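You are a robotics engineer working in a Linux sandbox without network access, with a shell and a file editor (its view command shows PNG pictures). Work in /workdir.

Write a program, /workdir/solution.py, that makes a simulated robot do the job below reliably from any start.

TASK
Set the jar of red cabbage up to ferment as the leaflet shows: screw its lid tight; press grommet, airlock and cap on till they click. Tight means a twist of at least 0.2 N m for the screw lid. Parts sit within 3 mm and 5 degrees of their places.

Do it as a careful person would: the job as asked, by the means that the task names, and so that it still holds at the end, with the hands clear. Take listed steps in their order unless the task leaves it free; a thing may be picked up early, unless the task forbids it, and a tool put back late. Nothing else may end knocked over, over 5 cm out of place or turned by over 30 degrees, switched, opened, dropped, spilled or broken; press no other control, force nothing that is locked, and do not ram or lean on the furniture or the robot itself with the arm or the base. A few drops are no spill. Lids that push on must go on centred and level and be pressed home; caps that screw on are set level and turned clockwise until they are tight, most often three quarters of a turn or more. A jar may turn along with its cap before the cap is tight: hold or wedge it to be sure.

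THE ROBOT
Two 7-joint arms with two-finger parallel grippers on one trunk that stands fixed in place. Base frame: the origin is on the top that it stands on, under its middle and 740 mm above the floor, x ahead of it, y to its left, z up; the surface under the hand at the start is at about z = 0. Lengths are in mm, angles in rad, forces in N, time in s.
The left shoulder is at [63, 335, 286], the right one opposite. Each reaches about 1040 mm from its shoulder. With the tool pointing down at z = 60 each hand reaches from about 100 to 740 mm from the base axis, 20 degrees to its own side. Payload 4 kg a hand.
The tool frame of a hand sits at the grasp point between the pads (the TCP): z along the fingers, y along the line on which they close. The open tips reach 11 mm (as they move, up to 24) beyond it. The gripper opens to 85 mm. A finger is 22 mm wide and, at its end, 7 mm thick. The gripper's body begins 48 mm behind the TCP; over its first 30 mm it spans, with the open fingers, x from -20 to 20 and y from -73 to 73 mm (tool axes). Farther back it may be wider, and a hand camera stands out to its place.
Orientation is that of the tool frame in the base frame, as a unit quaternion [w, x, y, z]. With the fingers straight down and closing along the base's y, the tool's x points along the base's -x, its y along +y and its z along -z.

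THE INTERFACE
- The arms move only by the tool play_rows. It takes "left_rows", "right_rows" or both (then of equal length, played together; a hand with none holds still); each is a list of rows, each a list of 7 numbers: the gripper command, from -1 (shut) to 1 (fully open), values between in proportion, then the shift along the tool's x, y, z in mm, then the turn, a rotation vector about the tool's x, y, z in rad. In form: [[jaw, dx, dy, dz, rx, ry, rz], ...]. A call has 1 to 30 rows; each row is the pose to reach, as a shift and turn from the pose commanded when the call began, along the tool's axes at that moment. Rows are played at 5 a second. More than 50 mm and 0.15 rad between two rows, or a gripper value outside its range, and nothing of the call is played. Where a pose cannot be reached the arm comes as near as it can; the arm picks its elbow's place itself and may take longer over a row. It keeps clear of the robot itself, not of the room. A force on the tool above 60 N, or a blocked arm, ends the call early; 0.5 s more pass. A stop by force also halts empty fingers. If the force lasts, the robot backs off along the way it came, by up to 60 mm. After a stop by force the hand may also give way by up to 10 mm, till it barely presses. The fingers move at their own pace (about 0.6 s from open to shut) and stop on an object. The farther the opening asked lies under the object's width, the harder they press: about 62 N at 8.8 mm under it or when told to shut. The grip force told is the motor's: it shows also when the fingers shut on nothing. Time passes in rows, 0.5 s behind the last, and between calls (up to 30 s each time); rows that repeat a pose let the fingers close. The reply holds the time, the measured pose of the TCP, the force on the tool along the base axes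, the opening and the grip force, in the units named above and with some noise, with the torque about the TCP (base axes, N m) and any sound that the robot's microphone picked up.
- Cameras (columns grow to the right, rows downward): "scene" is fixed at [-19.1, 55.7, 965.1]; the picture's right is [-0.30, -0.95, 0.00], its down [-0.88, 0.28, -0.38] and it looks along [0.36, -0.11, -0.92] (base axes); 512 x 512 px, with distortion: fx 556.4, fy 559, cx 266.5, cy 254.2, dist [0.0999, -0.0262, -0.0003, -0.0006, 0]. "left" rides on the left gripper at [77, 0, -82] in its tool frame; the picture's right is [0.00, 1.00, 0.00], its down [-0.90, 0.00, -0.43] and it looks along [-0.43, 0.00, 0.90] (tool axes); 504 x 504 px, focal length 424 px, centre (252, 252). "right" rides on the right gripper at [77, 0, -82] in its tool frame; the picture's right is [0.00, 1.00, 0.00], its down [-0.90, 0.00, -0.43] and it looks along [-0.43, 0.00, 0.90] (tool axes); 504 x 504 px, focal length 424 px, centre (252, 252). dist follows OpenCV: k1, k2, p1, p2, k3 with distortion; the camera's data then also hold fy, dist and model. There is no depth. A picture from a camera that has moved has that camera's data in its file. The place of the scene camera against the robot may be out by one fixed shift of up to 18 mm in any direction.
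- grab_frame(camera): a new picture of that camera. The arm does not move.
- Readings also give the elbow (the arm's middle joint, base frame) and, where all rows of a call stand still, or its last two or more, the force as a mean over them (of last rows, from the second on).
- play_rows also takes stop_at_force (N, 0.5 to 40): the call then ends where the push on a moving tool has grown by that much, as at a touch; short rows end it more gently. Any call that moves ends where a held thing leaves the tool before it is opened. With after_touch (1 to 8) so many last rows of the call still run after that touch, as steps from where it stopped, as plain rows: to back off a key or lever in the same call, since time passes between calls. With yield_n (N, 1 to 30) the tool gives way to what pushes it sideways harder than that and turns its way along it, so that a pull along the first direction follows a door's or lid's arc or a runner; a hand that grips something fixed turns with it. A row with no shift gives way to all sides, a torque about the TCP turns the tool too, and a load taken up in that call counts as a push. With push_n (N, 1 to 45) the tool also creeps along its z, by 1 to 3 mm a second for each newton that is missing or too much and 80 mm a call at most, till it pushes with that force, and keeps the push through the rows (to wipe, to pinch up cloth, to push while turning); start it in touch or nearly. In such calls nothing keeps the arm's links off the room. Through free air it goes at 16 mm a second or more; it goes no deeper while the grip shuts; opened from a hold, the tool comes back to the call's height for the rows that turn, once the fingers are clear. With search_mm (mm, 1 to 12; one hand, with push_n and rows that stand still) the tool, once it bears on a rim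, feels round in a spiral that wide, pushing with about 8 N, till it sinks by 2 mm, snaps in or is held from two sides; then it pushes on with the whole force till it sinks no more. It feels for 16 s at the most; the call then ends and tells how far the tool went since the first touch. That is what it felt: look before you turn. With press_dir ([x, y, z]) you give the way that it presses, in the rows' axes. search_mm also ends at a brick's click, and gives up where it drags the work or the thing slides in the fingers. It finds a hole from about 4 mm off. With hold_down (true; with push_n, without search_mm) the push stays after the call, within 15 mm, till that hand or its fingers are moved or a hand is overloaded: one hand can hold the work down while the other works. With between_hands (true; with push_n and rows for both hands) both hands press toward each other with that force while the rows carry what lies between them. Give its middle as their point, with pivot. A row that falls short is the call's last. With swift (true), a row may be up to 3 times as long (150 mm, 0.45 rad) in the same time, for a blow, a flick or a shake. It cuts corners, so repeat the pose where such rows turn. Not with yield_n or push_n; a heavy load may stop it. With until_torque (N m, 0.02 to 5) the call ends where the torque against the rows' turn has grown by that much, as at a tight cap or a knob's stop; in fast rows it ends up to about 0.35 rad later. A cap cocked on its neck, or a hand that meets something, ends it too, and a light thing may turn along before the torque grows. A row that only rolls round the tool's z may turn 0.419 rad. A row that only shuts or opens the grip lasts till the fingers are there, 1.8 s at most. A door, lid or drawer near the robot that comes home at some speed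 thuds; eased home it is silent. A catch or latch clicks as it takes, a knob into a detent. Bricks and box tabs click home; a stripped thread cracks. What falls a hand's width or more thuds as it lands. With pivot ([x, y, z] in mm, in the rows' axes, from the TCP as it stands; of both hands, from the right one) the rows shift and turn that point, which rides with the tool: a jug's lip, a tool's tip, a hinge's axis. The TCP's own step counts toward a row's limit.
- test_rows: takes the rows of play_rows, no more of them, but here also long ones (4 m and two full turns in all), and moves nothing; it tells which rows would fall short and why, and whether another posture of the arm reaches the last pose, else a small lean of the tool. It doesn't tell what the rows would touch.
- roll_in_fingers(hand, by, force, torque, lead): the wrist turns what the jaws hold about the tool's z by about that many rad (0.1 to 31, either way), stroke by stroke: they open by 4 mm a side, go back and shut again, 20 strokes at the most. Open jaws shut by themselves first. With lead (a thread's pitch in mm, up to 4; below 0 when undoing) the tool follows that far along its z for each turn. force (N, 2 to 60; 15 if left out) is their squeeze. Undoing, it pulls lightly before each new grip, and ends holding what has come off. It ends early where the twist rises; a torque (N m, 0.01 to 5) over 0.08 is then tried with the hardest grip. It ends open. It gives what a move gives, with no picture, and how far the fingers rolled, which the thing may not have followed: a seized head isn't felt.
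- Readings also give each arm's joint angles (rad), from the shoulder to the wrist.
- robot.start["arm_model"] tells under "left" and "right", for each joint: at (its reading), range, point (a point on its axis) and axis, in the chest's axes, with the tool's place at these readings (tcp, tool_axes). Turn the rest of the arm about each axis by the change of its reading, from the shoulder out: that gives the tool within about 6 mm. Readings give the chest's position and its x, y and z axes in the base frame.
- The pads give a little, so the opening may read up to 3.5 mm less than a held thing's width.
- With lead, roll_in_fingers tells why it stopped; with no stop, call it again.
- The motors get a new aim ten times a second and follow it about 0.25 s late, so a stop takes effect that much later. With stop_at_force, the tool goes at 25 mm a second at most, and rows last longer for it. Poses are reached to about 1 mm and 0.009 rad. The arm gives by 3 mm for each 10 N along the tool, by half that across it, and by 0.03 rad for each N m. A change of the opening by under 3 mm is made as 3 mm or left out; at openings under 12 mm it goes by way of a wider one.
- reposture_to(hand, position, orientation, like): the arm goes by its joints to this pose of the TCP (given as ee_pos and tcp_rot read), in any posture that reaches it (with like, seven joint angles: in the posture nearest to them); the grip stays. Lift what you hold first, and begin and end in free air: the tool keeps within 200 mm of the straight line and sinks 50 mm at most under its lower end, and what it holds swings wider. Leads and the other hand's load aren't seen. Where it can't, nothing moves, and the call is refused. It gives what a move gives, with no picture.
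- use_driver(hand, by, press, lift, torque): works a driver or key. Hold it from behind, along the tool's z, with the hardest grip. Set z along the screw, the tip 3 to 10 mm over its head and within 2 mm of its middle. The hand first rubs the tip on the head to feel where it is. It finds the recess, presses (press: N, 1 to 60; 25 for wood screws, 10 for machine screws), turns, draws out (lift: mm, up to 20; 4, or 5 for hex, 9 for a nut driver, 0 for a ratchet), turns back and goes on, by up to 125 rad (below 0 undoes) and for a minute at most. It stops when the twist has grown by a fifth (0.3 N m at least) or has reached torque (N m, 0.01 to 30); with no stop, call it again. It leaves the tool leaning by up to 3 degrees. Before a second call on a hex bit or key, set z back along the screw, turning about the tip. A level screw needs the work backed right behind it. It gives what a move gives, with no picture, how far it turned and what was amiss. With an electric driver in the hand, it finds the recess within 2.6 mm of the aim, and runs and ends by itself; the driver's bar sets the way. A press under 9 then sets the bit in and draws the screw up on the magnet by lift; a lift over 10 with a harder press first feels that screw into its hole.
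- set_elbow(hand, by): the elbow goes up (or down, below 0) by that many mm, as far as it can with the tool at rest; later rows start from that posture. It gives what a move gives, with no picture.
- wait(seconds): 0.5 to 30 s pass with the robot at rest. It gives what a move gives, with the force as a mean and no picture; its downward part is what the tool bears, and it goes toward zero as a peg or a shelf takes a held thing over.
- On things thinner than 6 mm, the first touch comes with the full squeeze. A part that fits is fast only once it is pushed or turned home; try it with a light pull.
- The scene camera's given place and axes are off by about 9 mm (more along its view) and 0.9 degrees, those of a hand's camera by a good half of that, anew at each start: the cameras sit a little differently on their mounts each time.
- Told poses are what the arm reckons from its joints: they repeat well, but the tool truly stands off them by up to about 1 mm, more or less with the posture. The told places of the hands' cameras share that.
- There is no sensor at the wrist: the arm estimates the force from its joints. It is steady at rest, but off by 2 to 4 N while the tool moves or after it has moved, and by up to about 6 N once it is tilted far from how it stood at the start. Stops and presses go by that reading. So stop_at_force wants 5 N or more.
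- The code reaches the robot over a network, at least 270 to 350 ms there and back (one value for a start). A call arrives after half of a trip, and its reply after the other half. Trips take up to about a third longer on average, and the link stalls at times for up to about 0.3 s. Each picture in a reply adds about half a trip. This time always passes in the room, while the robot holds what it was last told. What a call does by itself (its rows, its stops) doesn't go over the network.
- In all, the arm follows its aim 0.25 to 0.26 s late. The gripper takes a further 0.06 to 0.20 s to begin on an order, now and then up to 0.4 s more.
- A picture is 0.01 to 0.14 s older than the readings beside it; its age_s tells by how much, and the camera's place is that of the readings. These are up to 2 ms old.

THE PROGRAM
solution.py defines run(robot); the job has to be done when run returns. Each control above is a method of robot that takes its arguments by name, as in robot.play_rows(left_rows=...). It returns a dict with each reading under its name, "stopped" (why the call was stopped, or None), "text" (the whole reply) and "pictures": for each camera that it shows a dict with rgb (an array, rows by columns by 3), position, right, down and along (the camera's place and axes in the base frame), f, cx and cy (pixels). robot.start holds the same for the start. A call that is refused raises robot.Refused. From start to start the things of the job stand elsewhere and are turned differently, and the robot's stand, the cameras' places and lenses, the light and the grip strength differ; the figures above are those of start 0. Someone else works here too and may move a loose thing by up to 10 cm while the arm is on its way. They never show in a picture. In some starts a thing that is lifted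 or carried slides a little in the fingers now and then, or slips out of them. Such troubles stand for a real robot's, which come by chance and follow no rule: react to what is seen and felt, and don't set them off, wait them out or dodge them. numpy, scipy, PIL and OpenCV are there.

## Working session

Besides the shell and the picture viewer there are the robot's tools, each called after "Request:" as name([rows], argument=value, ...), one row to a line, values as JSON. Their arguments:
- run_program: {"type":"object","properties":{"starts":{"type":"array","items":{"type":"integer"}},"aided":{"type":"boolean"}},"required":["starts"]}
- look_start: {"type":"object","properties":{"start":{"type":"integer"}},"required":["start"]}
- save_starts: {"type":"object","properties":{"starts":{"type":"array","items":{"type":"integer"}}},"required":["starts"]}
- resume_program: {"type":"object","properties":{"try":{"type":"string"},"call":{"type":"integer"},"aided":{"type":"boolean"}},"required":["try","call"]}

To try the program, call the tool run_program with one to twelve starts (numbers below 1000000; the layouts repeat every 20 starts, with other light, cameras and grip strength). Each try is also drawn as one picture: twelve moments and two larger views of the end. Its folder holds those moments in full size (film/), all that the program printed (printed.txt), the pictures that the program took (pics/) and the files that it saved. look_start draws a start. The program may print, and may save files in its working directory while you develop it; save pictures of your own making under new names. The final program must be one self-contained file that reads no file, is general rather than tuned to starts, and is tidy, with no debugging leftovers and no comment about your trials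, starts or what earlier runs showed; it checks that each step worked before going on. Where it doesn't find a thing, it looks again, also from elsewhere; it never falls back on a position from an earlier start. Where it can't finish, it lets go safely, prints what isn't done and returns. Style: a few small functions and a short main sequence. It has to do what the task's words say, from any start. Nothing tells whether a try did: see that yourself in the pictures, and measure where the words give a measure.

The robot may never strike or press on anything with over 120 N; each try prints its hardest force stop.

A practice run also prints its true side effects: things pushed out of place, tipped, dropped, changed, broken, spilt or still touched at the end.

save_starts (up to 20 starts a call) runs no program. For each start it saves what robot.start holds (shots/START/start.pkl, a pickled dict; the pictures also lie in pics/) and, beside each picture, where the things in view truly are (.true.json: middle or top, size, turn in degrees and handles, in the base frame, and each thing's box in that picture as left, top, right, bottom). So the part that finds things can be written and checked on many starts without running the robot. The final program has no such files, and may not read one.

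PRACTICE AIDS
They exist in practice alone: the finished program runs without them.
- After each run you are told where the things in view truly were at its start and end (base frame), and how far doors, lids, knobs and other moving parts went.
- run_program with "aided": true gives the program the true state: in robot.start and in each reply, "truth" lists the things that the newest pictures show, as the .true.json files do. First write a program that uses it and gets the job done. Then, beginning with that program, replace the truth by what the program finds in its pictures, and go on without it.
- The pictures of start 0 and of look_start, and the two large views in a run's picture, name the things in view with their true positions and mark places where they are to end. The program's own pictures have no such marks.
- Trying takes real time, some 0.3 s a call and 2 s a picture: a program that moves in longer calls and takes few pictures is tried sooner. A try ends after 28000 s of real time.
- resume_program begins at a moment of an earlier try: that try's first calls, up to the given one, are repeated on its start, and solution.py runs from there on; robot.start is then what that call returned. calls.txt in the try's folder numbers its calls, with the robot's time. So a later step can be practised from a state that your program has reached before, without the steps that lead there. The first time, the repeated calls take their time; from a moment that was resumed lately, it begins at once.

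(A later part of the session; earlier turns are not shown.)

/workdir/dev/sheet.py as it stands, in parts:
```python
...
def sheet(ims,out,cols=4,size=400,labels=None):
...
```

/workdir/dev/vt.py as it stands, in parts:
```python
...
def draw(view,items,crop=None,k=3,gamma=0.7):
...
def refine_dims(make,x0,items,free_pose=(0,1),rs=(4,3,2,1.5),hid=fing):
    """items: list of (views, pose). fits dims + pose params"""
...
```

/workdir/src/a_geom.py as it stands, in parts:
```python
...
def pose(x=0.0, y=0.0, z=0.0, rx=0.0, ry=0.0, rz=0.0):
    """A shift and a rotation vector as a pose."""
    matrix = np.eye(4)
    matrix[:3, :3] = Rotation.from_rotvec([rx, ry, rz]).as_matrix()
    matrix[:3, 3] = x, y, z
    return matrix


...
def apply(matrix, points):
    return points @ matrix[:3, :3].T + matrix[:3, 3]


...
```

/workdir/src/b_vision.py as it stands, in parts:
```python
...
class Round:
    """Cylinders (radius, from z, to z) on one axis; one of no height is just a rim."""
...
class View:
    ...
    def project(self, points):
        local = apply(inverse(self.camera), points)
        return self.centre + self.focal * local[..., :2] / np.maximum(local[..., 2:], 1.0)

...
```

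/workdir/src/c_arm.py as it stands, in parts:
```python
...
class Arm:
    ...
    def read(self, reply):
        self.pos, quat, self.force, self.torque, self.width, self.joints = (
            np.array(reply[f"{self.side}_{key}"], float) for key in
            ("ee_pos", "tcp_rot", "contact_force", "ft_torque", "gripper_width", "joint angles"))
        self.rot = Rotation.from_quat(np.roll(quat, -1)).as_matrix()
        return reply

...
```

View /workdir/start0/pics/000_scene.png

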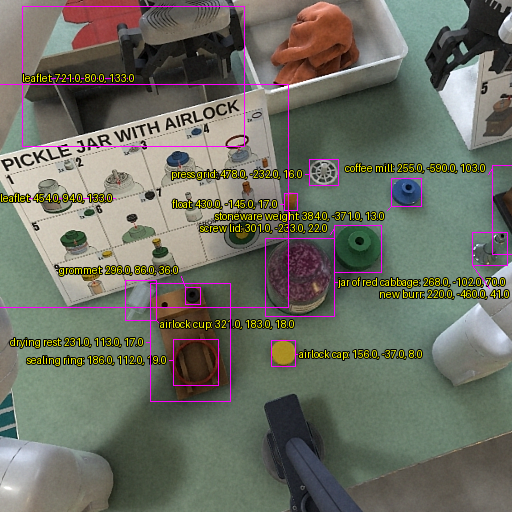

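```bash
cd /workdir && cat tmp/tab.py; python tmp/tab.py | head -60; cat tmp/t8.py; ls runs runs/004_start2
```

```text
import json,pickle,glob,collections
import numpy as np
T=collections.defaultdict(dict)
for s in range(20):
    for c in ('scene','left','right'):
        for t in json.load(open(f'shots/{s}/pics/000_{c}.true.json'))['things']:
            n=t['name']
            if n=='leaflet': n+= '_a' if (t['centre'][0]<600 and t['centre'][1]>-200) else '_b' if t['centre'][1]>-200 else '_c'
            T[n][s]=t
for n,d in T.items():
    print(n, set(tuple(t.get('size',())) for t in d.values()), set(tuple(t.get('foot_top_z',())) for t in d.values()), set(k for t in d.values() for k in t)-{'name','centre','size','yaw','tilt','foot_top_z','box'})
    if 'centre' in list(d.values())[0] and 'yaw' in list(d.values())[0]: print('   ',' '.join(f"{s}:({t['centre'][0]:.0f},{t['centre'][1]:.0f},{t['yaw']:.0f})" for s,t in d.items()))
for s in range(20):
    st=pickle.load(open(f'shots/{s}/start.pkl','rb'))
    print(s,st['left_ee_pos'],st['right_ee_pos'],st['chest position'],st['pictures']['scene']['position'],st['pictures']['left']['f'],st['pictures']['left']['rgb'].shape,st['arm_model']['left']['point'][0], st['left_joint angles'], st['right_joint angles'])
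jar of red cabbage {(116.0, 116.0, 140.0)} {(0.0, 140.0)} set()
    0:(268,-102,-90) 1:(280,-29,-88) 2:(325,14,-111) 3:(301,64,-95) 4:(297,-6,-87) 5:(269,-46,-83) 6:(284,-27,-68) 7:(332,-30,-96) 8:(321,-73,-92) 9:(306,48,-110) 10:(277,-50,-114) 11:(326,-54,-81) 12:(332,-77,-84) 13:(278,-98,-90) 14:(340,-56,-75) 15:(318,-42,-92) 16:(302,-60,-74) 17:(309,-63,-100) 18:(285,-114,-90) 19:(231,-90,-99)
press grid {(58.0, 58.0, 31.0)} {(0.0, 31.0)} set()
    0:(478,-232,173) 1:(355,-247,-90) 2:(445,-201,171) 3:(403,-177,-14) 4:(333,-161,-104) 5:(280,-270,141) 6:(90,-75,-113) 7:(327,-224,162) 8:(373,-202,-74) 9:(387,-221,-110) 10:(379,-315,-102) 11:(462,-209,-41) 12:(114,-13,24) 13:(291,-205,-93) 14:(96,-217,29) 15:(363,-284,-21) 16:(155,-31,-132) 17:(376,-354,-65) 18:(319,-265,-62) 19:(308,-229,4)
stoneware weight {(56.0, 56.0, 25.0)} {(0.0, 25.0)} set()
    0:(384,-371,63) 1:(181,-161,-171) 2:(285,-226,79) 3:(305,-236,117) 4:(422,-168,27) 5:(95,-106,-92) 6:(473,-133,-168) 7:(454,-225,5) 8:(384,-309,98) 9:(458,-105,-165) 10:(441,-176,177) 11:(320,-312,-94) 12:(308,-264,-128) 13:(127,-58,61) 14:(428,-205,-98) 15:(176,-82,8) 16:(330,-241,-6) 17:(318,-266,-82) 18:(95,-184,174) 19:(400,-336,64)
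sealing ring {(77.0, 77.0, 6.0)} {(16.0, 23.0)} set()
    0:(186,112,-90) 1:(260,100,-90) 2:(260,150,-90) 3:(256,210,-89) 4:(227,146,-76) 5:(141,109,-93) 6:(222,114,-85) 7:(191,99,-89) 8:(262,86,-89) 9:(179,219,-80) 10:(253,97,-92) 11:(229,86,-94) 12:(260,50,-90) 13:(238,49,-88) 14:(222,86,-91) 15:(197,103,-77) 16:(260,100,-90) 17:(242,122,-115) 18:(174,75,-111) 19:(183,47,-89)
float {(22.0, 22.0, 34.0)} {(0.0, 34.0)} set()
    0:(430,-145,-90) 1:(182,239,13) 2:(166,223,-128) 3:(30,125,179) 4:(167,5,109) 5:(119,5,100) 6:(132,222,87) 7:(351,204,-148) 8:(308,173,-101) 9:(165,34,164) 10:(54,133,-127) 11:(174,-2,116) 12:(153,191,-82) 13:(216,220,-10) 14:(204,287,165) 15:(227,341,-160) 16:(164,260,156) 17:(162,248,-125) 18:(215,189,47)
screw lid {(86.0, 86.0, 44.0)} {(0.0, 44.0)} set()
    0:(301,-233,-8) 1:(226,-281,58) 2:(104,-133,-109) 3:(173,-60,178) 4:(125,-120,72) 5:(430,-237,81) 6:(211,-251,170) 7:(161,-118,-126) 8:(218,-301,-82) 9:(141,-84,-75) 10:(255,-264,-129) 11:(308,-203,-34) 12:(193,-205,80) 13:(329,-359,-29) 14:(117,-102,103) 15:(197,-258,76) 16:(232,-277,-178) 17:(152,-191,98) 18:(206,-262,-153) 19:(260,-343,76)
grommet {(26.0, 25.0, 18.0)} {(27.0, 45.0)} set()
    0:(296,86,-90) 1:(370,73,-90) 2:(370,123,-90) 3:(367,185,-89) 4:(340,147,-76) 5:(250,77,-93) 6:(334,97,-85) 7:(302,75,-89) 8:(372,61,-89) 9:(292,211,-80) 10:(362,66,-92) 11:(337,52,-94) 12:(370,23,-90) 13:(349,26,-88) 14:(331,57,-91) 15:(310,101,-77) 16:(370,73,-90) 17:(330,50,-115) 18:(267,11,-111) 19:(294,22,-89)
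airlock cup {(36.0, 36.0, 71.0)} {(0.0, 36.0), (-3.0, 39.0), (-1.0, 37.0)} set()
    0:(321,183,48) 1:(247,191,142) 2:(249,238,-10) 3:(272,357,-53) 4:(183,288,88) 5:(335,265,159) 6:(319,245,-50) 7:(174,239,97) 8:(171,66,84) 9:(195,357,-113) 10:(102,121,23) 11:(278,252,2) 12:(165,123,10) 13:(369,127,158) 14:(379,196,45) 15:(266,305,-82) 16:(349,287,77) 17:(174,-38,-147) 18:(247,183,-73) 19:(208,-212,-115)
airlock cap {(43.0, 43.0, 15.0)} {(0.0, 15.0)} set()
    0:(156,-37,179) 1:(134,-26,-89) 2:(200,-19,-127) 3:(192,56,24) 4:(331,289,153) 5:(148,207,-48) 6:(290,326,-120) 7:(273,218,98) 8:(255,205,87) 9:(319,374,43) 10:(295,275,13) 11:(154,222,166) 12:(272,148,-20) 13:(280,273,170) 14:(112,138,95) 15:(314,226,-90) 16:(315,193,69) 17:(321,258,-10) 18:(329,118,-32) 19:(77,200,112)
leaflet_a {(420.0, 193.0, 265.0)} {(0.0, 265.0)} set()
    0:(454,94,-90) 1:(529,80,-90) 2:(521,122,-92) 3:(518,166,-88) 4:(518,123,-90) 5:(523,61,-91) 6:(529,130,-90) 7:(529,80,-90) 8:(529,30,-90) 9:(529,180,-90) 10:(529,80,-90) 11:(520,78,-89) 12:(521,42,-92) 13:(507,38,-88) 14:(529,80,-90) 15:(529,80,-90) 16:(519,57,-88) 17:(525,68,-89) 18:(479,30,-90) 19:(467,4,-88)
new burr {(44.0, 44.0, 82.0)} {(0.0, 82.0)} set()
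    0:(220,-460,-90) 2:(220,-360,-90) 8:(220,-460,-90) 11:(220,-410,-90) 12:(220,-460,-90)
coffee mill {(136.0, 136.0, 206.0)} {(0.0, 206.0)} set()
    0:(255,-590,-90)
leaflet_b {(420.0, 193.0, 265.0)} {(0.0, 265.0)} set()
    0:(721,80,90) 1:(721,130,90) 2:(721,180,90) 3:(721,230,90) 4:(721,180,90) 5:(721,130,90) 6:(721,180,90) 7:(721,130,90) 8:(721,80,90) 9:(721,230,90) 10:(721,130,90) 11:(721,130,90) 12:(721,80,90) 13:(721,80,90) 14:(721,130,90) 16:(721,130,90) 18:(671,80,90) 19:(671,80,90)
drying rest {(90.0, 190.0, 34.0)} {(0.0, 34.0)} set()
    0:(231,113,-90) 1:(305,100,-90) 2:(305,150,-90) 3:(301,211,-89) 4:(271,157,-76) 5:(186,107,-93) 6:(267,118,-85) 7:(236,100,-89) 8:(307,87,-89) 9:(223,227,-80) 10:(298,95,-92) 11:(274,83,-94) 12:(305,50,-90) 13:(283,51,-88) 14:(267,85,-91) 15:(241,113,-77) 16:(305,100,-90) 17:(283,102,-115) 18:(216,59,-111) 19:(228,48,-89)
knurled nut {(28.0, 28.0, 18.0)} {(196.0, 214.0)} set()
    3:(255,-440,-90) 18:(205,-590,-90)
orange t-shirt {()} {()} {'top_z', 'neck', 'own_corners', 'lies_open', 'corners'}
enamel basin {(310.0, 240.0, 80.0)} {(0.0, 80.0)} set()
    4:(760,-210,90) 8:(760,-310,90) 11:(760,-260,90) 18:(710,-310,90) 19:(710,-310,90)
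copper hopper {(101.0, 98.0, 62.0)} {(113.0, 176.0)} set()
    18:(205,-590,-90)
0 [459.8, 4.6, 393.3] [388.8, -379.3, 338.8] [0.1, -0.1, 285.9] [-19.1  55.7 965.1] 424.0 (504, 504, 3) [60.0, 330.0, -128.3] [0.492, 0.541, -0.41, 0.892, 0.209, 1.744, 2.328] [1.859, -0.667, 1.237, 1.726, 0.627, 1.649, 2.498]
1 [407.4, 213.1, 296.4] [428.5, -167.0, 372.4] [-0.1, -0.0, 285.9] [   2.9 -129.1 1004.7] 424.0 (504, 504, 3) [60.0, 330.0, -128.3] [-0.147, 0.201, -0.565, 1.705, 0.113, 1.267, 2.697] [-0.049, 0.269, -0.628, 1.389, 0.157, 1.536, 2.569]
2 [400.9, 225.4, 289.0] [438.6, -138.5, 345.6] [-0.0, -0.1, 285.8] [-76.5 -35.9 986.2] 424.0 (504, 504, 3) [60.0, 330.0, -128.3] [-0.283, 0.201, -0.693, 1.747, 0.134, 1.243, 2.698] [-0.024, 0.347, -0.712, 1.4, 0.225, 1.477, 2.463]
3 [448.6, 306.6, 321.5] [369.9, -67.2, 388.0] [-0.0, 0.0, 285.7] [-630.5 -898.4 1288.7] 424.0 (504, 504, 3) [60.0, 330.0, -128.3] [-0.597, 0.302, -0.878, 1.571, 0.239, 1.379, 2.838] [0.67, 0.222, -0.04, 1.346, 0.009, 1.574, 2.433]
4 [486.2, 242.3, 327.7] [446.2, -108.4, 323.8] [-0.1, -0.1, 285.9] [ -32.6 -137.3  977.3] 424.0 (504, 504, 3) [60.0, 330.0, -128.3] [-0.326, 0.403, -0.798, 1.41, 0.288, 1.445, 2.676] [0.185, 0.372, -0.494, 1.391, 0.173, 1.424, 2.464]
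5 [404.7, 218.5, 344.4] [365.3, -89.5, 332.5] [0.0, 0.0, 285.7] [  -7.5  179.6 1038.3] 424.0 (504, 504, 3) [60.0, 330.0, -128.3] [-0.616, 0.321, -1.241, 1.58, 0.305, 1.459, 2.499] [0.408, 0.208, -0.321, 1.553, 0.066, 1.391, 2.407]
6 [473.4, 434.3, 313.0] [458.2, -41.0, 366.8] [-0.1, 0.1, 285.8] [  -7.4  154.3 1071. ] 424.0 (504, 504, 3) [60.0, 330.0, -128.3] [0.169, 0.307, 0.579, 1.513, -0.171, 1.374, -2.719] [0.503, 0.447, -0.216, 1.101, 0.093, 1.602, 2.445]
7 [405.9, 216.3, 295.3] [368.8, -77.0, 361.1] [0.2, 0.0, 285.8] [-37.8 372.2 855.4] 424.0 (504, 504, 3) [60.0, 330.0, -128.3] [-0.646, 0.522, -1.463, 1.7, 0.527, 1.405, 2.244] [0.464, 0.22, -0.283, 1.445, 0.063, 1.485, 2.395]
8 [406.8, 214.0, 335.5] [476.6, -261.4, 312.5] [-0.1, 0.2, 285.9] [ 47.7  38.2 951.8] 424.0 (504, 504, 3) [60.0, 330.0, -128.3] [-0.651, 0.485, -1.484, 1.593, 0.483, 1.51, 2.29] [-0.609, 0.581, -1.311, 1.487, 0.562, 1.499, 2.443]
9 [422.8, 341.8, 319.4] [376.1, -12.9, 353.6] [0.1, -0.1, 285.9] [ -77.2  126.5 1010. ] 424.0 (504, 504, 3) [60.0, 330.0, -128.3] [2.026, -0.579, 1.466, 1.7, 0.578, 1.518, 2.527] [0.777, 0.323, -0.012, 1.316, 0.003, 1.501, 2.354]
10 [396.5, 231.1, 319.5] [357.2, -118.1, 391.4] [0.1, -0.2, 285.9] [ -21.3  -46.4 1071.3] 424.0 (504, 504, 3) [60.0, 330.0, -128.3] [-0.056, 0.127, -0.384, 1.693, 0.049, 1.332, 2.805] [0.22, 0.147, -0.473, 1.447, 0.066, 1.564, 2.454]
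11 [436.1, 145.7, 309.6] [423.9, -179.2, 291.2] [0.3, 0.2, 285.9] [1.15e+01 6.00e-01 9.99e+02] 424.0 (504, 504, 3) [60.0, 330.0, -128.3] [0.051, 0.323, -0.555, 1.515, 0.171, 1.353, 2.52] [-0.251, 0.337, -0.867, 1.632, 0.265, 1.295, 2.478]
12 [442.4, 126.1, 293.3] [399.7, -227.8, 362.5] [0.1, 0.1, 285.7] [-202.6 -381.2  839.3] 424.0 (504, 504, 3) [60.0, 330.0, -128.3] [0.093, 0.368, -0.565, 1.511, 0.201, 1.318, 2.457] [-0.702, 0.321, -1.332, 1.548, 0.312, 1.517, 2.506]
13 [453.4, 299.1, 382.7] [451.0, -89.3, 312.4] [0.1, 0.1, 285.8] [ -97.7   25.  1074.9] 424.0 (504, 504, 3) [60.0, 330.0, -128.3] [-0.731, 0.424, -1.264, 1.374, 0.405, 1.628, 2.662] [0.278, 0.396, -0.412, 1.379, 0.157, 1.396, 2.454]
14 [469.2, 275.0, 328.5] [440.5, -131.9, 330.4] [0.0, -0.1, 286.0] [  37.   -67.8 1002.9] 424.0 (504, 504, 3) [60.0, 330.0, -128.3] [-0.56, 0.415, -1.037, 1.477, 0.358, 1.454, 2.662] [-0.009, 0.367, -0.712, 1.426, 0.237, 1.438, 2.44]
15 [472.2, 444.7, 327.3] [368.6, -74.6, 389.4] [0.1, -0.1, 285.8] [ -11.3    4.2 1084.4] 424.0 (504, 504, 3) [60.0, 330.0, -128.3] [0.504, 0.445, 1.206, 1.484, -0.415, 1.496, -2.442] [0.625, 0.209, -0.08, 1.358, 0.016, 1.574, 2.435]
16 [457.9, 292.1, 326.6] [423.2, -180.1, 377.3] [-0.0, -0.1, 285.8] [ -75.3 -166.7  980.7] 424.0 (504, 504, 3) [60.0, 330.0, -128.3] [-0.672, 0.412, -1.124, 1.52, 0.37, 1.443, 2.677] [-0.222, 0.276, -0.829, 1.403, 0.202, 1.548, 2.548]
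17 [335.3, 171.5, 384.5] [366.6, -83.6, 356.7] [-0.1, -0.1, 285.9] [ -77.5  -75.6 1040.9] 424.0 (504, 504, 3) [60.0, 330.0, -128.3] [0.461, 0.009, -0.059, 1.602, 0.002, 1.531, 2.621] [0.41, 0.213, -0.335, 1.471, 0.07, 1.47, 2.396]
18 [497.7, 219.4, 312.9] [468.1, -275.2, 322.9] [-0.1, 0.2, 285.6] [-107.9  363.4  900.5] 424.0 (504, 504, 3) [60.0, 330.0, -128.3] [-0.421, 0.597, -1.187, 1.389, 0.55, 1.513, 2.41] [-0.618, 0.466, -1.161, 1.494, 0.428, 1.461, 2.594]
19 [415.8, 196.7, 369.0] [491.7, -232.3, 298.2] [0.0, -0.2, 286.0] [-269.6  490.2  691. ] 424.0 (504, 504, 3) [60.0, 330.0, -128.3] [-0.545, 0.45, -1.4, 1.459, 0.443, 1.597, 2.318] [-0.456, 0.562, -1.136, 1.459, 0.511, 1.442, 2.456]
exec(open('/workdir/tmp/t3.py').read().split("if __name__")[0])
from scipy.ndimage import maximum_filter
def rz_map(vs,W,R,Z,hid=fing):
    a=np.linspace(0,6.283,120,endpoint=False); out=np.column_stack([np.cos(a),np.sin(a),0*a]); M=np.zeros((len(Z),len(R))); N=M+1e-6
    for v in vs:
        for i,z in enumerate(Z):
            p=apply(W,R[:,None,None]*out+z*UP); px=v.project(p); al=v.project(apply(W,R[:,None,None]*out+z*UP+0.1*np.cross(UP,out)))-px; an=2*np.arctan2(al[...,0],-al[...,1])
            f=cv2.remap(v.edges,np.float32(px),None,cv2.INTER_LINEAR); ok=((px>2)&(px<501)).all(-1)&~((px[...,1]>320)&(np.abs(px[...,0]-252)>150))
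            M[i]+=((f[...,0]*np.cos(an)+f[...,1]*np.sin(an))*ok).sum(1); N[i]+=ok.sum(1)
    return M/N
def top(M,R,Z,n=14):
    pk=np.argwhere((M==maximum_filter(M,5))&(M>0.05)); pk=sorted(pk,key=lambda q:-M[tuple(q)])[:n]
    return [(float(R[j]),float(Z[i]),round(float(M[i,j]),2)) for i,j in pk]
if __name__=='__main__':
    J=Round(((39.2,105,105),(56.2,81,81),(58,85,85),(31.2,138.5,138.5),(39,133,133),(36.3,103,103),(33.7,139,139)),True)
    c=T['jar of red cabbage']['centre']; groups=[([D['jar_top']],c),([D['jar_side']],c)]
    for s,P in [(0,pickle.load(open('runs/018_start0/survey.pkl','rb'))),(9,old(9)),(19,old(19))]:
        V,arms=load(P); c=truth(s)['jar of red cabbage']['centre']
        for a in arms.values(): groups.append(([v for v in V if v.arm is a and v.sees(np.array([c]),fing(v))[0]],c))
    R=np.arange(26,62,0.25); Z=np.arange(145,-2,-0.5); Ms=[]
    for vs,c in groups:
        W,sc=fit(J,pose(c[0],c[1],0),[3,3,1,0,0,0],vs,fing); print(len(vs),round(sc,2),W[:3,3]-[c[0],c[1],0]); Ms.append(rz_map(vs,W,R,Z))
    M=np.mean(Ms,0); print(top(M,R,Z,20))
    cv2.imwrite('tmp/m.png',cv2.resize(np.clip(M*700,0,255).astype(np.uint8),None,fx=3,fy=3))
runs:
002_start2
003_start2
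004_start2
005_start0
005_start19
005_start9
006_start0
007_start0
008_start0
009_start0
010_start0
011_start0
012_start0
013_start0
014_start0
015_start0
016_start0
018_start0

runs/004_start2:
calls.txt
cup_side.pkl
cup_side.png
cup_top.pkl
cup_top.png
film
film.png
float_side.pkl
float_side.png
float_top.pkl
float_top.png
grid_side.pkl
grid_side.png
grid_top.pkl
grid_top.png
grom_side.pkl
grom_side.png
grom_top.pkl
grom_top.png
jar_side.pkl
jar_side.png
jar_top.pkl
jar_top.png
lid_side.pkl
lid_side.png
lid_top.pkl
lid_top.png
pics
printed.txt
ring_side.pkl
ring_side.png
ring_top.pkl
ring_top.png
solution.py
weight_side.pkl
weight_side.png
weight_top.pkl
weight_top.png
```

```bash
cd /workdir && cat tmp/t3.py | head -30; cat > tmp/u1.py <<'EOF'
exec(open('/workdir/tmp/t3.py').read().split("if __name__")[0])
ims=[]
for n in ('cup_top','cup_side','float_top','float_side'):
    v=D[n]; c=T['airlock cup' if 'cup' in n else 'float']['centre']; q=v.project(np.array(c,float))
    im=(255*(v.rgb/255)**0.8).astype(np.uint8); ims.append(cv2.getRectSubPix(im,(240,240),(float(q[0]),float(q[1]))))
sheet(ims,'tmp/m.png',2,560)
EOF
python tmp/u1.py
```

```text
exec(open('/workdir/dev/vt.py').read())
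P=[];names=[]
for n in 'grid weight jar lid ring grom cup float'.split():
    for k in ('top','side'):
        p=pickle.load(open(f'runs/004_start2/{n}_{k}.pkl','rb')); p.setdefault('w',85.2)
        if 'p' not in p:
            T=np.eye(4); T[:3]=np.column_stack([p[k2] for k2 in ("right","down","along","position")]); T=T@inverse(NOM); p['p']=T[:3,3]; p['R']=T[:3,:3]
        p['side']='right' if n in('grid','weight','jar','lid') else 'left'; p['truth']=None; P.append(p); names.append(n+'_'+k)
V,arms=load(P); D=dict(zip(names,V)); T=truth(2)
for a in arms.values(): print(a.sc,step_of(inverse(NOM)@a.mount)*[1,1,1,57.3,57.3,57.3])
ims=[]
def go(n,name,z,make,x0,keys=('top','side'),start=None,fp=(0,1,2)):
    vs=[D[n+'_'+k] for k in keys]; c=T[name]['centre']
    W,sc=fit(make(x0),pose(c[0],c[1],z) if start is None else start,[2,2,1,0,0,0] if start is None else [1,2,2,.1,0,0],vs,fing)
    x,(W2,)=refine_dims(make,x0,[(vs,W)],fp); print(n,'sc %.2f'%sc,'err',W[:3,3]-[c[0],c[1],z],'dims',x,'err',W2[:3,3]-[c[0],c[1],z])
    for v in vs: ims.append(draw(v,[(make(x),W2,fing)],1.15,5))
if __name__=='__main__':
    go('grid','press grid',0,lambda x:Round(((x[0],0,x[1]),(x[2],x[1],x[1]),(x[3],x[1],28),(x[4],31,31))),[29,4,24,6,4])
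    go('weight','stoneware weight',0,lambda x:Round(((x[0],0,x[1]),(x[2],x[1],25),(x[3],25,25))),[28,12,13,7.5])
    go('lid','screw lid',0,lambda x:Round(((x[0],0,x[1]),(x[2],x[1],44),(x[3],44,44))),[43,25,20,8.5])
    go('ring','sealing ring',16,lambda x:Round(((x[0],0,6.4),(x[1],6.4,6.4))),[38.3,34.3])
    go('grom','grommet',27,lambda x:Round(((x[0],x[1],18),(x[2],18,18))),[12.7,7,5])
    go('float','float',0,lambda x:Round(((x[0],0,x[1]),)),[11,34])
    sheet(ims,'tmp/m.png',4,450)
1.0273736467520336 [-4.52  0.59 -1.36  0.23 -0.01 -0.31]
1.009534144619247 [-0.42  5.65  0.07  0.07  0.12 -0.02]
```

View /workdir/tmp/m.png

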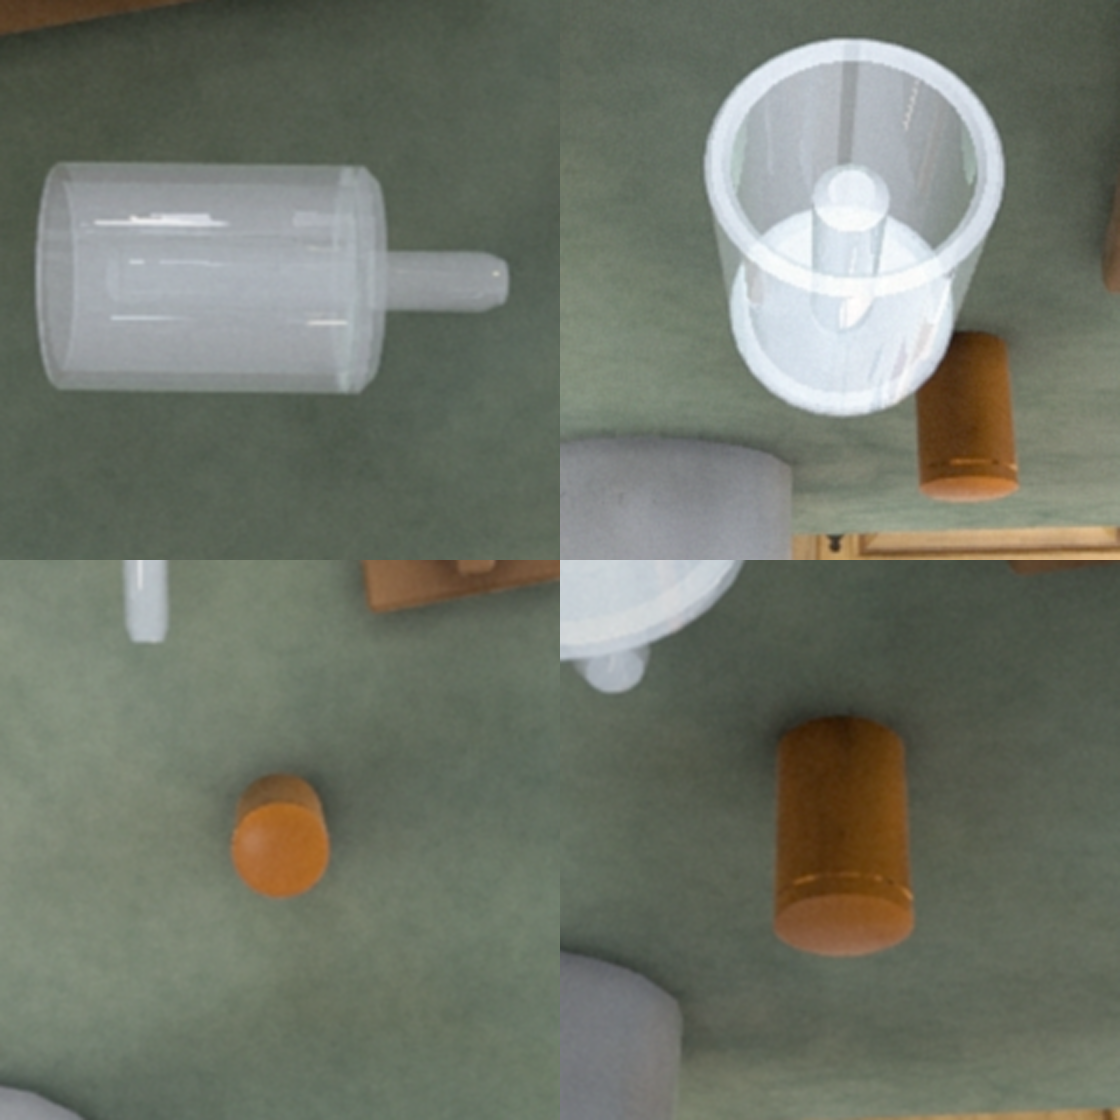

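```bash
cd /workdir && cat > tmp/u2.py <<'EOF'
exec(open('/workdir/tmp/t3.py').read().split("if __name__")[0])
vs=[D['cup_top'],D['cup_side']]; c=np.array(T['airlock cup']['centre'])
mk=lambda x:Round(((x[0],x[1],71),(x[2],71,71),(x[3],x[4],x[4]),(x[5],1.5,x[4])))
x0=[18,23.5,14.8,15.5,20.5,4.5]
best=max((fit(mk(x0),pose(*c,rz=a)@pose(ry=np.pi/2)@pose(z=-35.5),[0,3,3,.15,0,0],vs,fing) for a in np.arange(0,6.28,.26)),key=lambda r:r[1])
W=best[0]; print(best[1],apply(W,np.array([0,0,35.5]))-c)
x,(W2,)=refine_dims(mk,x0,[(vs,W)],(0,1,2,3)); print(x,apply(W2,np.array([0,0,35.5]))-c)
ims=[draw(v,[(mk(x),W2,fing)],1.15,5) for v in vs]
sheet(ims,'tmp/m.png',2,560)
EOF
python tmp/u2.py
```

```text
1.0273736467520336 [-4.52  0.59 -1.36  0.23 -0.01 -0.31]
1.009534144619247 [-0.42  5.65  0.07  0.07  0.12 -0.02]
0.6021382568435938 [-0.32 -0.33  0.  ]
[17.93 23.11 14.76 16.01 21.03  4.72] [-0.17 -0.4   0.33]
```

View /workdir/tmp/m.png

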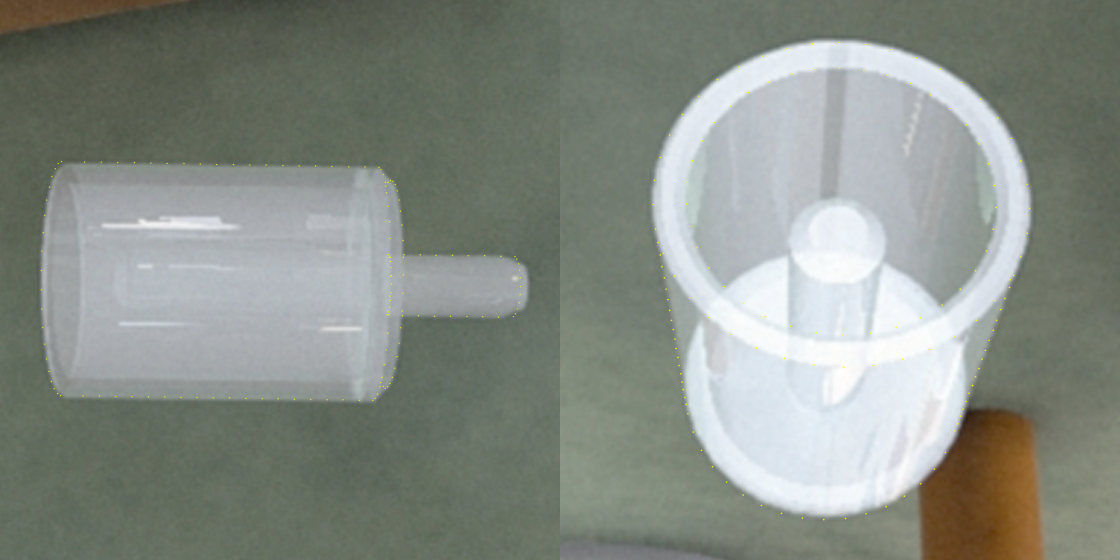

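```bash
cd /workdir; for r in 011 012 013 015; do echo "== $r"; sed -n '/^def run/,$p' runs/${r}_start0/solution.py | cut -c1-200; cut -c1-190 runs/${r}_start0/printed.txt | head -24; done
```

```text
== 011
def run(robot):
    sh={'last':dict(robot.start)}
    L=Arm(robot,'left',sh); R=Arm(robot,'right',sh)
    J=np.array([268,-102,70.])
    def st():
        T=things(R.look()); print('    ',[(T[n]['centre'],T[n]['yaw'],T[n]['tilt']) for n in ('screw lid','jar of red cabbage')])
    R.grip(52)
    for i in range(4): R.play([[R.jaw,0,0,0,0,0,-0.33*k] for k in range(1,4)])
    say(R,'back %s'%R.g('joint angles'))
    rep=R.grip(30); say(R,'grip',rep)
    for i in range(6):
        rep=R.play([[R.jaw,0,0,0,0,0,0.1*k] for k in range(1,7)],push_n=8,until_torque=0.5)
        say(R,'turn q7=%.2f'%R.g('joint angles')[6],rep); st()
        if rep['stopped']: print(rep['stopped']); break
    for i in range(5):
        rep=R.play([[R.jaw,0,0,0,0,0,0.02*k] for k in (1,2,2,2)])
        say(R,'more q7=%.3f'%R.g('joint angles')[6],rep); st()
        if R.g('ft_torque')[2]>0.7: break
    rep=R.grip(52); say(R,'open',rep); R.move(R.p+[0,0,50]); R.grip(85); snap(R,'r3'); tr(R,'lid','jar')
back [-0.127, 0.902, -1.686, 2.112, 0.932, 1.333, 0.058] p [ 267.3 -102.3  171.1] F [-0.8  0.1  1.3] Tz 0.02 w 51.9 gf 0.1  
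grip p [ 267.5 -102.4  171.2] F [-0.8 -0.1  1.4] Tz 0.02 w 39.9 gf 53.9  
turn q7=-0.40 p [ 267.4 -102.5  170.8] F [-1.5 -1.7  7.6] Tz 0.04 w 39.9 gf 54.1  
     [([268.0, -102.0, 144.0], 46.0, 0), ([268.0, -102.0, 70.0], -90.0, 0)]
turn q7=-0.83 p [ 267.1 -102.4  170.2] F [-1.6 -1.9  8. ] Tz 0.07 w 39.9 gf 53.8  
     [([268.0, -102.0, 144.0], 12.0, 0), ([268.0, -102.0, 70.0], -90.0, 0)]
turn q7=-1.24 p [ 267.  -102.3  169.8] F [-3.7 -2.   7.5] Tz 0.04 w 39.9 gf 53.7  
     [([268.0, -102.0, 144.0], -23.0, 0), ([268.0, -102.0, 70.0], -90.0, 0)]
turn q7=-1.68 p [ 267.  -102.   169.5] F [-5.1 -1.2  9.4] Tz -0.09 w 39.9 gf 54.0  
     [([268.0, -102.0, 143.0], -57.0, 0), ([268.0, -102.0, 70.0], -90.0, 0)]
turn q7=-2.15 p [ 267.2 -101.9  169.1] F [-3.6 -0.2  7.7] Tz 0.03 w 39.9 gf 54.0  
     [([268.0, -102.0, 143.0], -91.0, 0), ([268.0, -102.0, 70.0], -90.0, 0)]
turn q7=-2.67 p [ 267.5 -102.   168.7] F [-2.  -1.   7.1] Tz -0.08 w 39.9 gf 53.8  
     [([268.0, -102.0, 143.0], -126.0, 0), ([268.0, -102.0, 70.0], -90.0, 0)]
more q7=-2.702 p [ 267.5 -102.   168.7] F [-2.5 -0.7  7.4] Tz -0.11 w 39.9 gf 53.5  
     [([268.0, -102.0, 142.0], -128.0, 0), ([268.0, -102.0, 70.0], -90.0, 0)]
more q7=-2.737 p [ 267.5 -102.   168.6] F [-2.  -1.1  8. ] Tz 0.0 w 39.9 gf 54.2  
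     [([268.0, -102.0, 142.0], -130.0, 0), ([268.0, -102.0, 70.0], -90.0, 0)]
more q7=-2.777 p [ 267.5 -102.   168.6] F [-2.  -1.6  7.9] Tz 0.05 w 39.9 gf 53.3  
     [([268.0, -102.0, 142.0], -133.0, 0), ([268.0, -102.0, 70.0], -90.0, 0)]
more q7=-2.808 p [ 267.6 -102.   168.6] F [-2.5 -1.2  7.7] Tz 0.07 w 39.9 gf 53.8  
     [([268.0, -102.0, 142.0], -135.0, 0), ([268.0, -102.0, 70.0], -90.0, 0)]
more q7=-2.845 p [ 267.6 -102.   168.5] F [-2.6 -0.9  8. ] Tz 0.06 w 39.9 gf 54.1  
     [([268.0, -102.0, 142.0], -137.0, 0), ([268.0, -102.0, 70.0], -90.0, 0)]
== 012
def run(robot):
    sh={'last':dict(robot.start)}
    L=Arm(robot,'left',sh); R=Arm(robot,'right',sh)
    def st():
        T=things(R.look()); print('    ',[(T[n]['centre'],T[n]['yaw'],T[n]['tilt']) for n in ('screw lid','jar of red cabbage')])
    R.jaw=jaw(52)
    p=np.array([268,-102,171.])
    qswing(R,p+[0,0,50],outward(R,p,0)); fine(R,p)
    for i in range(3):
        rep=R.upd(robot.roll_in_fingers(hand='right',by=6,force=30,torque=0.4,lead=4))
        say(R,'roll %s t=%.1f'%(R.g('joint angles'),rep['clock']),rep); st()
        print([l for l in rep['text'].split('\n') if not l.startswith(('left_','right_','chest'))])
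    R.move(R.p+[0,0,50]); R.grip(85); snap(R,'r3'); tr(R,'lid','jar')
roll [0.836, 0.199, 0.012, 2.136, -0.007, 0.812, -0.517] t=269.2 p [ 267.7 -102.   170.6] F [-1.1  0.5  0.6] Tz -0.06 w 58.5 gf 0.1 the twist at the wrist rose to the torque asked for {'fing
     [([268.0, -102.0, 142.0], -169.0, 0), ([268.0, -102.0, 70.0], -112.0, 0)]
['clock: 269.2', 'fingers rolled: 0.175', 'strokes: 2', 'stopped: the twist at the wrist rose to the torque asked for']
roll [1.873, 0.724, 1.669, 2.159, -0.794, 1.211, -2.557] t=306.6 p [272.6 -99.2 169.2] F [-1.5 -1.7  0.3] Tz 0.01 w 58.5 gf 0.2  {'fingers rolled': 6.004, 'strokes': 4}
     [([273.0, -99.0, 142.0], -141.0, 0), ([273.0, -99.0, 70.0], -84.0, 0)]
['clock: 306.6', 'fingers rolled: 6.004', 'strokes: 4']
roll [1.587, 0.325, 1.007, 2.124, -0.377, 0.883, -2.798] t=348.1 p [282.7 -96.  169.7] F [-0.9  0.7  0.8] Tz -0.12 w 57.6 gf 0.0  {'fingers rolled': 6.004, 'strokes': 3}
     [([282.0, -99.0, 142.0], -124.0, 0), ([282.0, -99.0, 70.0], -66.0, 0)]
['clock: 348.1', 'fingers rolled: 6.004', 'strokes: 3']
   true screw lid [282.0, -99.0, 142.0] yaw -124.0 tilt 0 [120.0, 164.0]
   true jar of red cabbage [282.0, -99.0, 70.0] yaw -66.0 tilt 0 [0.0, 140.0]
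== 013
def run(robot):
    sh={'last':dict(robot.start)}
    L=Arm(robot,'left',sh); R=Arm(robot,'right',sh)
    def st():
        T=things(R.look()); return [(T[n]['centre'],T[n]['yaw']) for n in ('screw lid','jar of red cabbage')]
    R.jaw=jaw(52)
    p=np.array([268,-102,170.])
    qswing(R,p+[0,0,50],outward(R,p,1.0)); fine(R,p)
    R.grip(28)
    R.play([[R.jaw,0,0,0,0,0,-0.1*k] for k in (1,2,3,4,4)])
    rep=R.play([[R.jaw,0,0,0,0,0,0]]*8,push_n=35); say(R,'push',rep); print(st())
    for i in range(22):
        rep=R.play([[R.jaw,0,0,0,0,0,a] for a in ((0.05,0.1,0.15,0.2,0.2,0.2) if i<2 else (0.025,0.05,0.05,0.05))],push_n=35)
        print('q7=%.3f'%R.g('joint angles')[6],R.p[2],R.F,R.g('ft_torque')[2],st() if i%2 else '',rep['stopped'] or '',[l for l in rep['text'].split('\n') if not l.startswith(('left_','right','chest',
    R.grip(60); R.move(R.p+[0,0,50]); R.grip(85); snap(R,'r3'); tr(R,'lid','jar')
push p [ 267.1 -101.8  169.6] F [-7.2 -6.8 35.5] Tz 0.07 w 39.9 gf 61.8  
[([268.0, -102.0, 143.0], -114.0), ([268.0, -102.0, 70.0], -90.0)]
q7=1.164 168.8 [-6.7 -7.  35.3] -0.01   []
q7=0.977 168.3 [-6.8 -7.1 34.9] 0.02 [([268.0, -102.0, 142.0], -137.0), ([268.0, -102.0, 70.0], -90.0)]  []
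q7=0.929 168.2 [-6.7 -7.  34.7] 0.08   []
q7=0.887 167.9 [-6.9 -6.5 34.8] 0.08 [([268.0, -102.0, 142.0], -143.0), ([268.0, -102.0, 70.0], -90.0)]  []
q7=0.848 167.4 [-7.3 -6.8 34.1] 0.22   []
q7=0.817 167.0 [-6.4 -7.4 34.8] 0.61 [([268.0, -102.0, 142.0], -146.0), ([268.0, -102.0, 70.0], -90.0)]  []
q7=0.784 166.9 [-6.6 -8.3 36.8] 1.01   []
q7=0.733 166.7 [-8.  -6.4 36.4] 0.89 [([268.0, -101.0, 142.0], -150.0), ([268.0, -101.0, 70.0], -91.0)]  []
q7=0.677 166.6 [-8.1 -3.4 35.4] 0.81   []
q7=0.646 166.6 [-7.6 -4.3 35.3] 1.18 [([268.0, -100.0, 142.0], -152.0), ([268.0, -100.0, 70.0], -93.0)]  []
q7=0.597 166.7 [-6.9 -2.8 35. ] 1.11   []
q7=0.548 166.7 [-7.2 -2.9 35.3] 1.0 [([268.0, -99.0, 142.0], -154.0), ([268.0, -99.0, 70.0], -95.0)]  []
q7=0.490 166.5 [-8.2 -3.6 35.7] 0.81   []
q7=0.450 166.5 [-7.5 -3.1 35.6] 0.99 [([268.0, -99.0, 142.0], -154.0), ([268.0, -99.0, 70.0], -95.0)]  []
q7=0.412 166.5 [-7.4 -2.6 35.6] 1.26   []
q7=0.346 166.7 [-5.3 -0.3 34.8] 0.43 [([270.0, -97.0, 142.0], -158.0), ([270.0, -97.0, 70.0], -98.0)]  []
q7=0.300 166.7 [-3.9  0.  34. ] 0.74   []
q7=0.274 166.7 [-2.2 -1.9 33.8] 1.51 [([271.0, -97.0, 142.0], -161.0), ([271.0, -97.0, 70.0], -102.0)]  []
q7=0.223 166.7 [-5.1 -1.4 36.6] 1.27   []
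q7=0.182 166.8 [-2.6 -3.3 36.3] 1.57 [([271.0, -97.0, 142.0], -166.0), ([271.0, -97.0, 70.0], -106.0)]  []
q7=0.136 166.8 [-2.4 -3.4 34. ] 1.46   []
q7=0.072 166.7 [-3.9 -2.  36.1] 1.05 [([271.0, -97.0, 142.0], -173.0), ([271.0, -97.0, 70.0], -112.0)]  []
== 015
def run(robot):
    sh={'last':dict(robot.start)}
    L=Arm(robot,'left',sh); R=Arm(robot,'right',sh)
    J=np.array([271,-97,70.])
    L.grip(4); fine(L,np.array([J[0],J[1],177+24+6]))
    rep=lower(L,12,6,2); say(L,'down',rep)
    for f in (15,22,28,34,40,45):
        rep=L.play([[L.jaw,0,0,0,0,0,0]]*8,push_n=f); say(L,'push',rep); print(extra(rep))
    rep=L.play([[L.jaw,0,0,-a,0,0,0] for a in (8,16,24,40,60)]); say(L,'up',rep)
    L.grip(85); snap(L,'r3'); tr(L,'grom','lid')
down p [271.1 -96.9 200.4] F [ 0.5 -0.5 -0.4] Tz 0.18 w 0.0 gf 6.7 stopped in row 7 (left hand): the force on the tool changed by as much 
push p [270.9 -96.2 200.2] F [-2.2  4.6 14.6] Tz 0.11 w 0.0 gf 7.3  
[]
push p [271.  -96.4 200.1] F [-3.7  7.3 22.4] Tz 0.11 w 0.0 gf 7.8  
[]
push p [270.8 -95.9 199.1] F [-4.5  9.3 27.7] Tz 0.13 w 0.0 gf 7.0  {'heard': 'snap'}
['heard: snap']
push p [270.9 -96.3 199.1] F [-5.4 11.4 35.3] Tz 0.14 w 0.0 gf 6.9  
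[]
push p [270.7 -96.8 198.9] F [-5.9 12.6 38.9] Tz 0.14 w 0.0 gf 7.0  
[]
push p [270.8 -97.  198.9] F [-6.7 14.1 44.2] Tz 0.13 w 0.0 gf 7.1  
[]
up p [271.7 -96.8 233.1] F [-0.2  1.1 -2.1] Tz -0.05 w 3.3 gf 0.1 stopped in row 5 (left hand): the held thing left the tool; the comman 
   true grommet [271.0, -97.0, 166.0] yaw -96.0 tilt 0 [157.0, 175.0]
   true screw lid [271.0, -97.0, 142.0] yaw -173.0 tilt 0 [120.0, 164.0]
```

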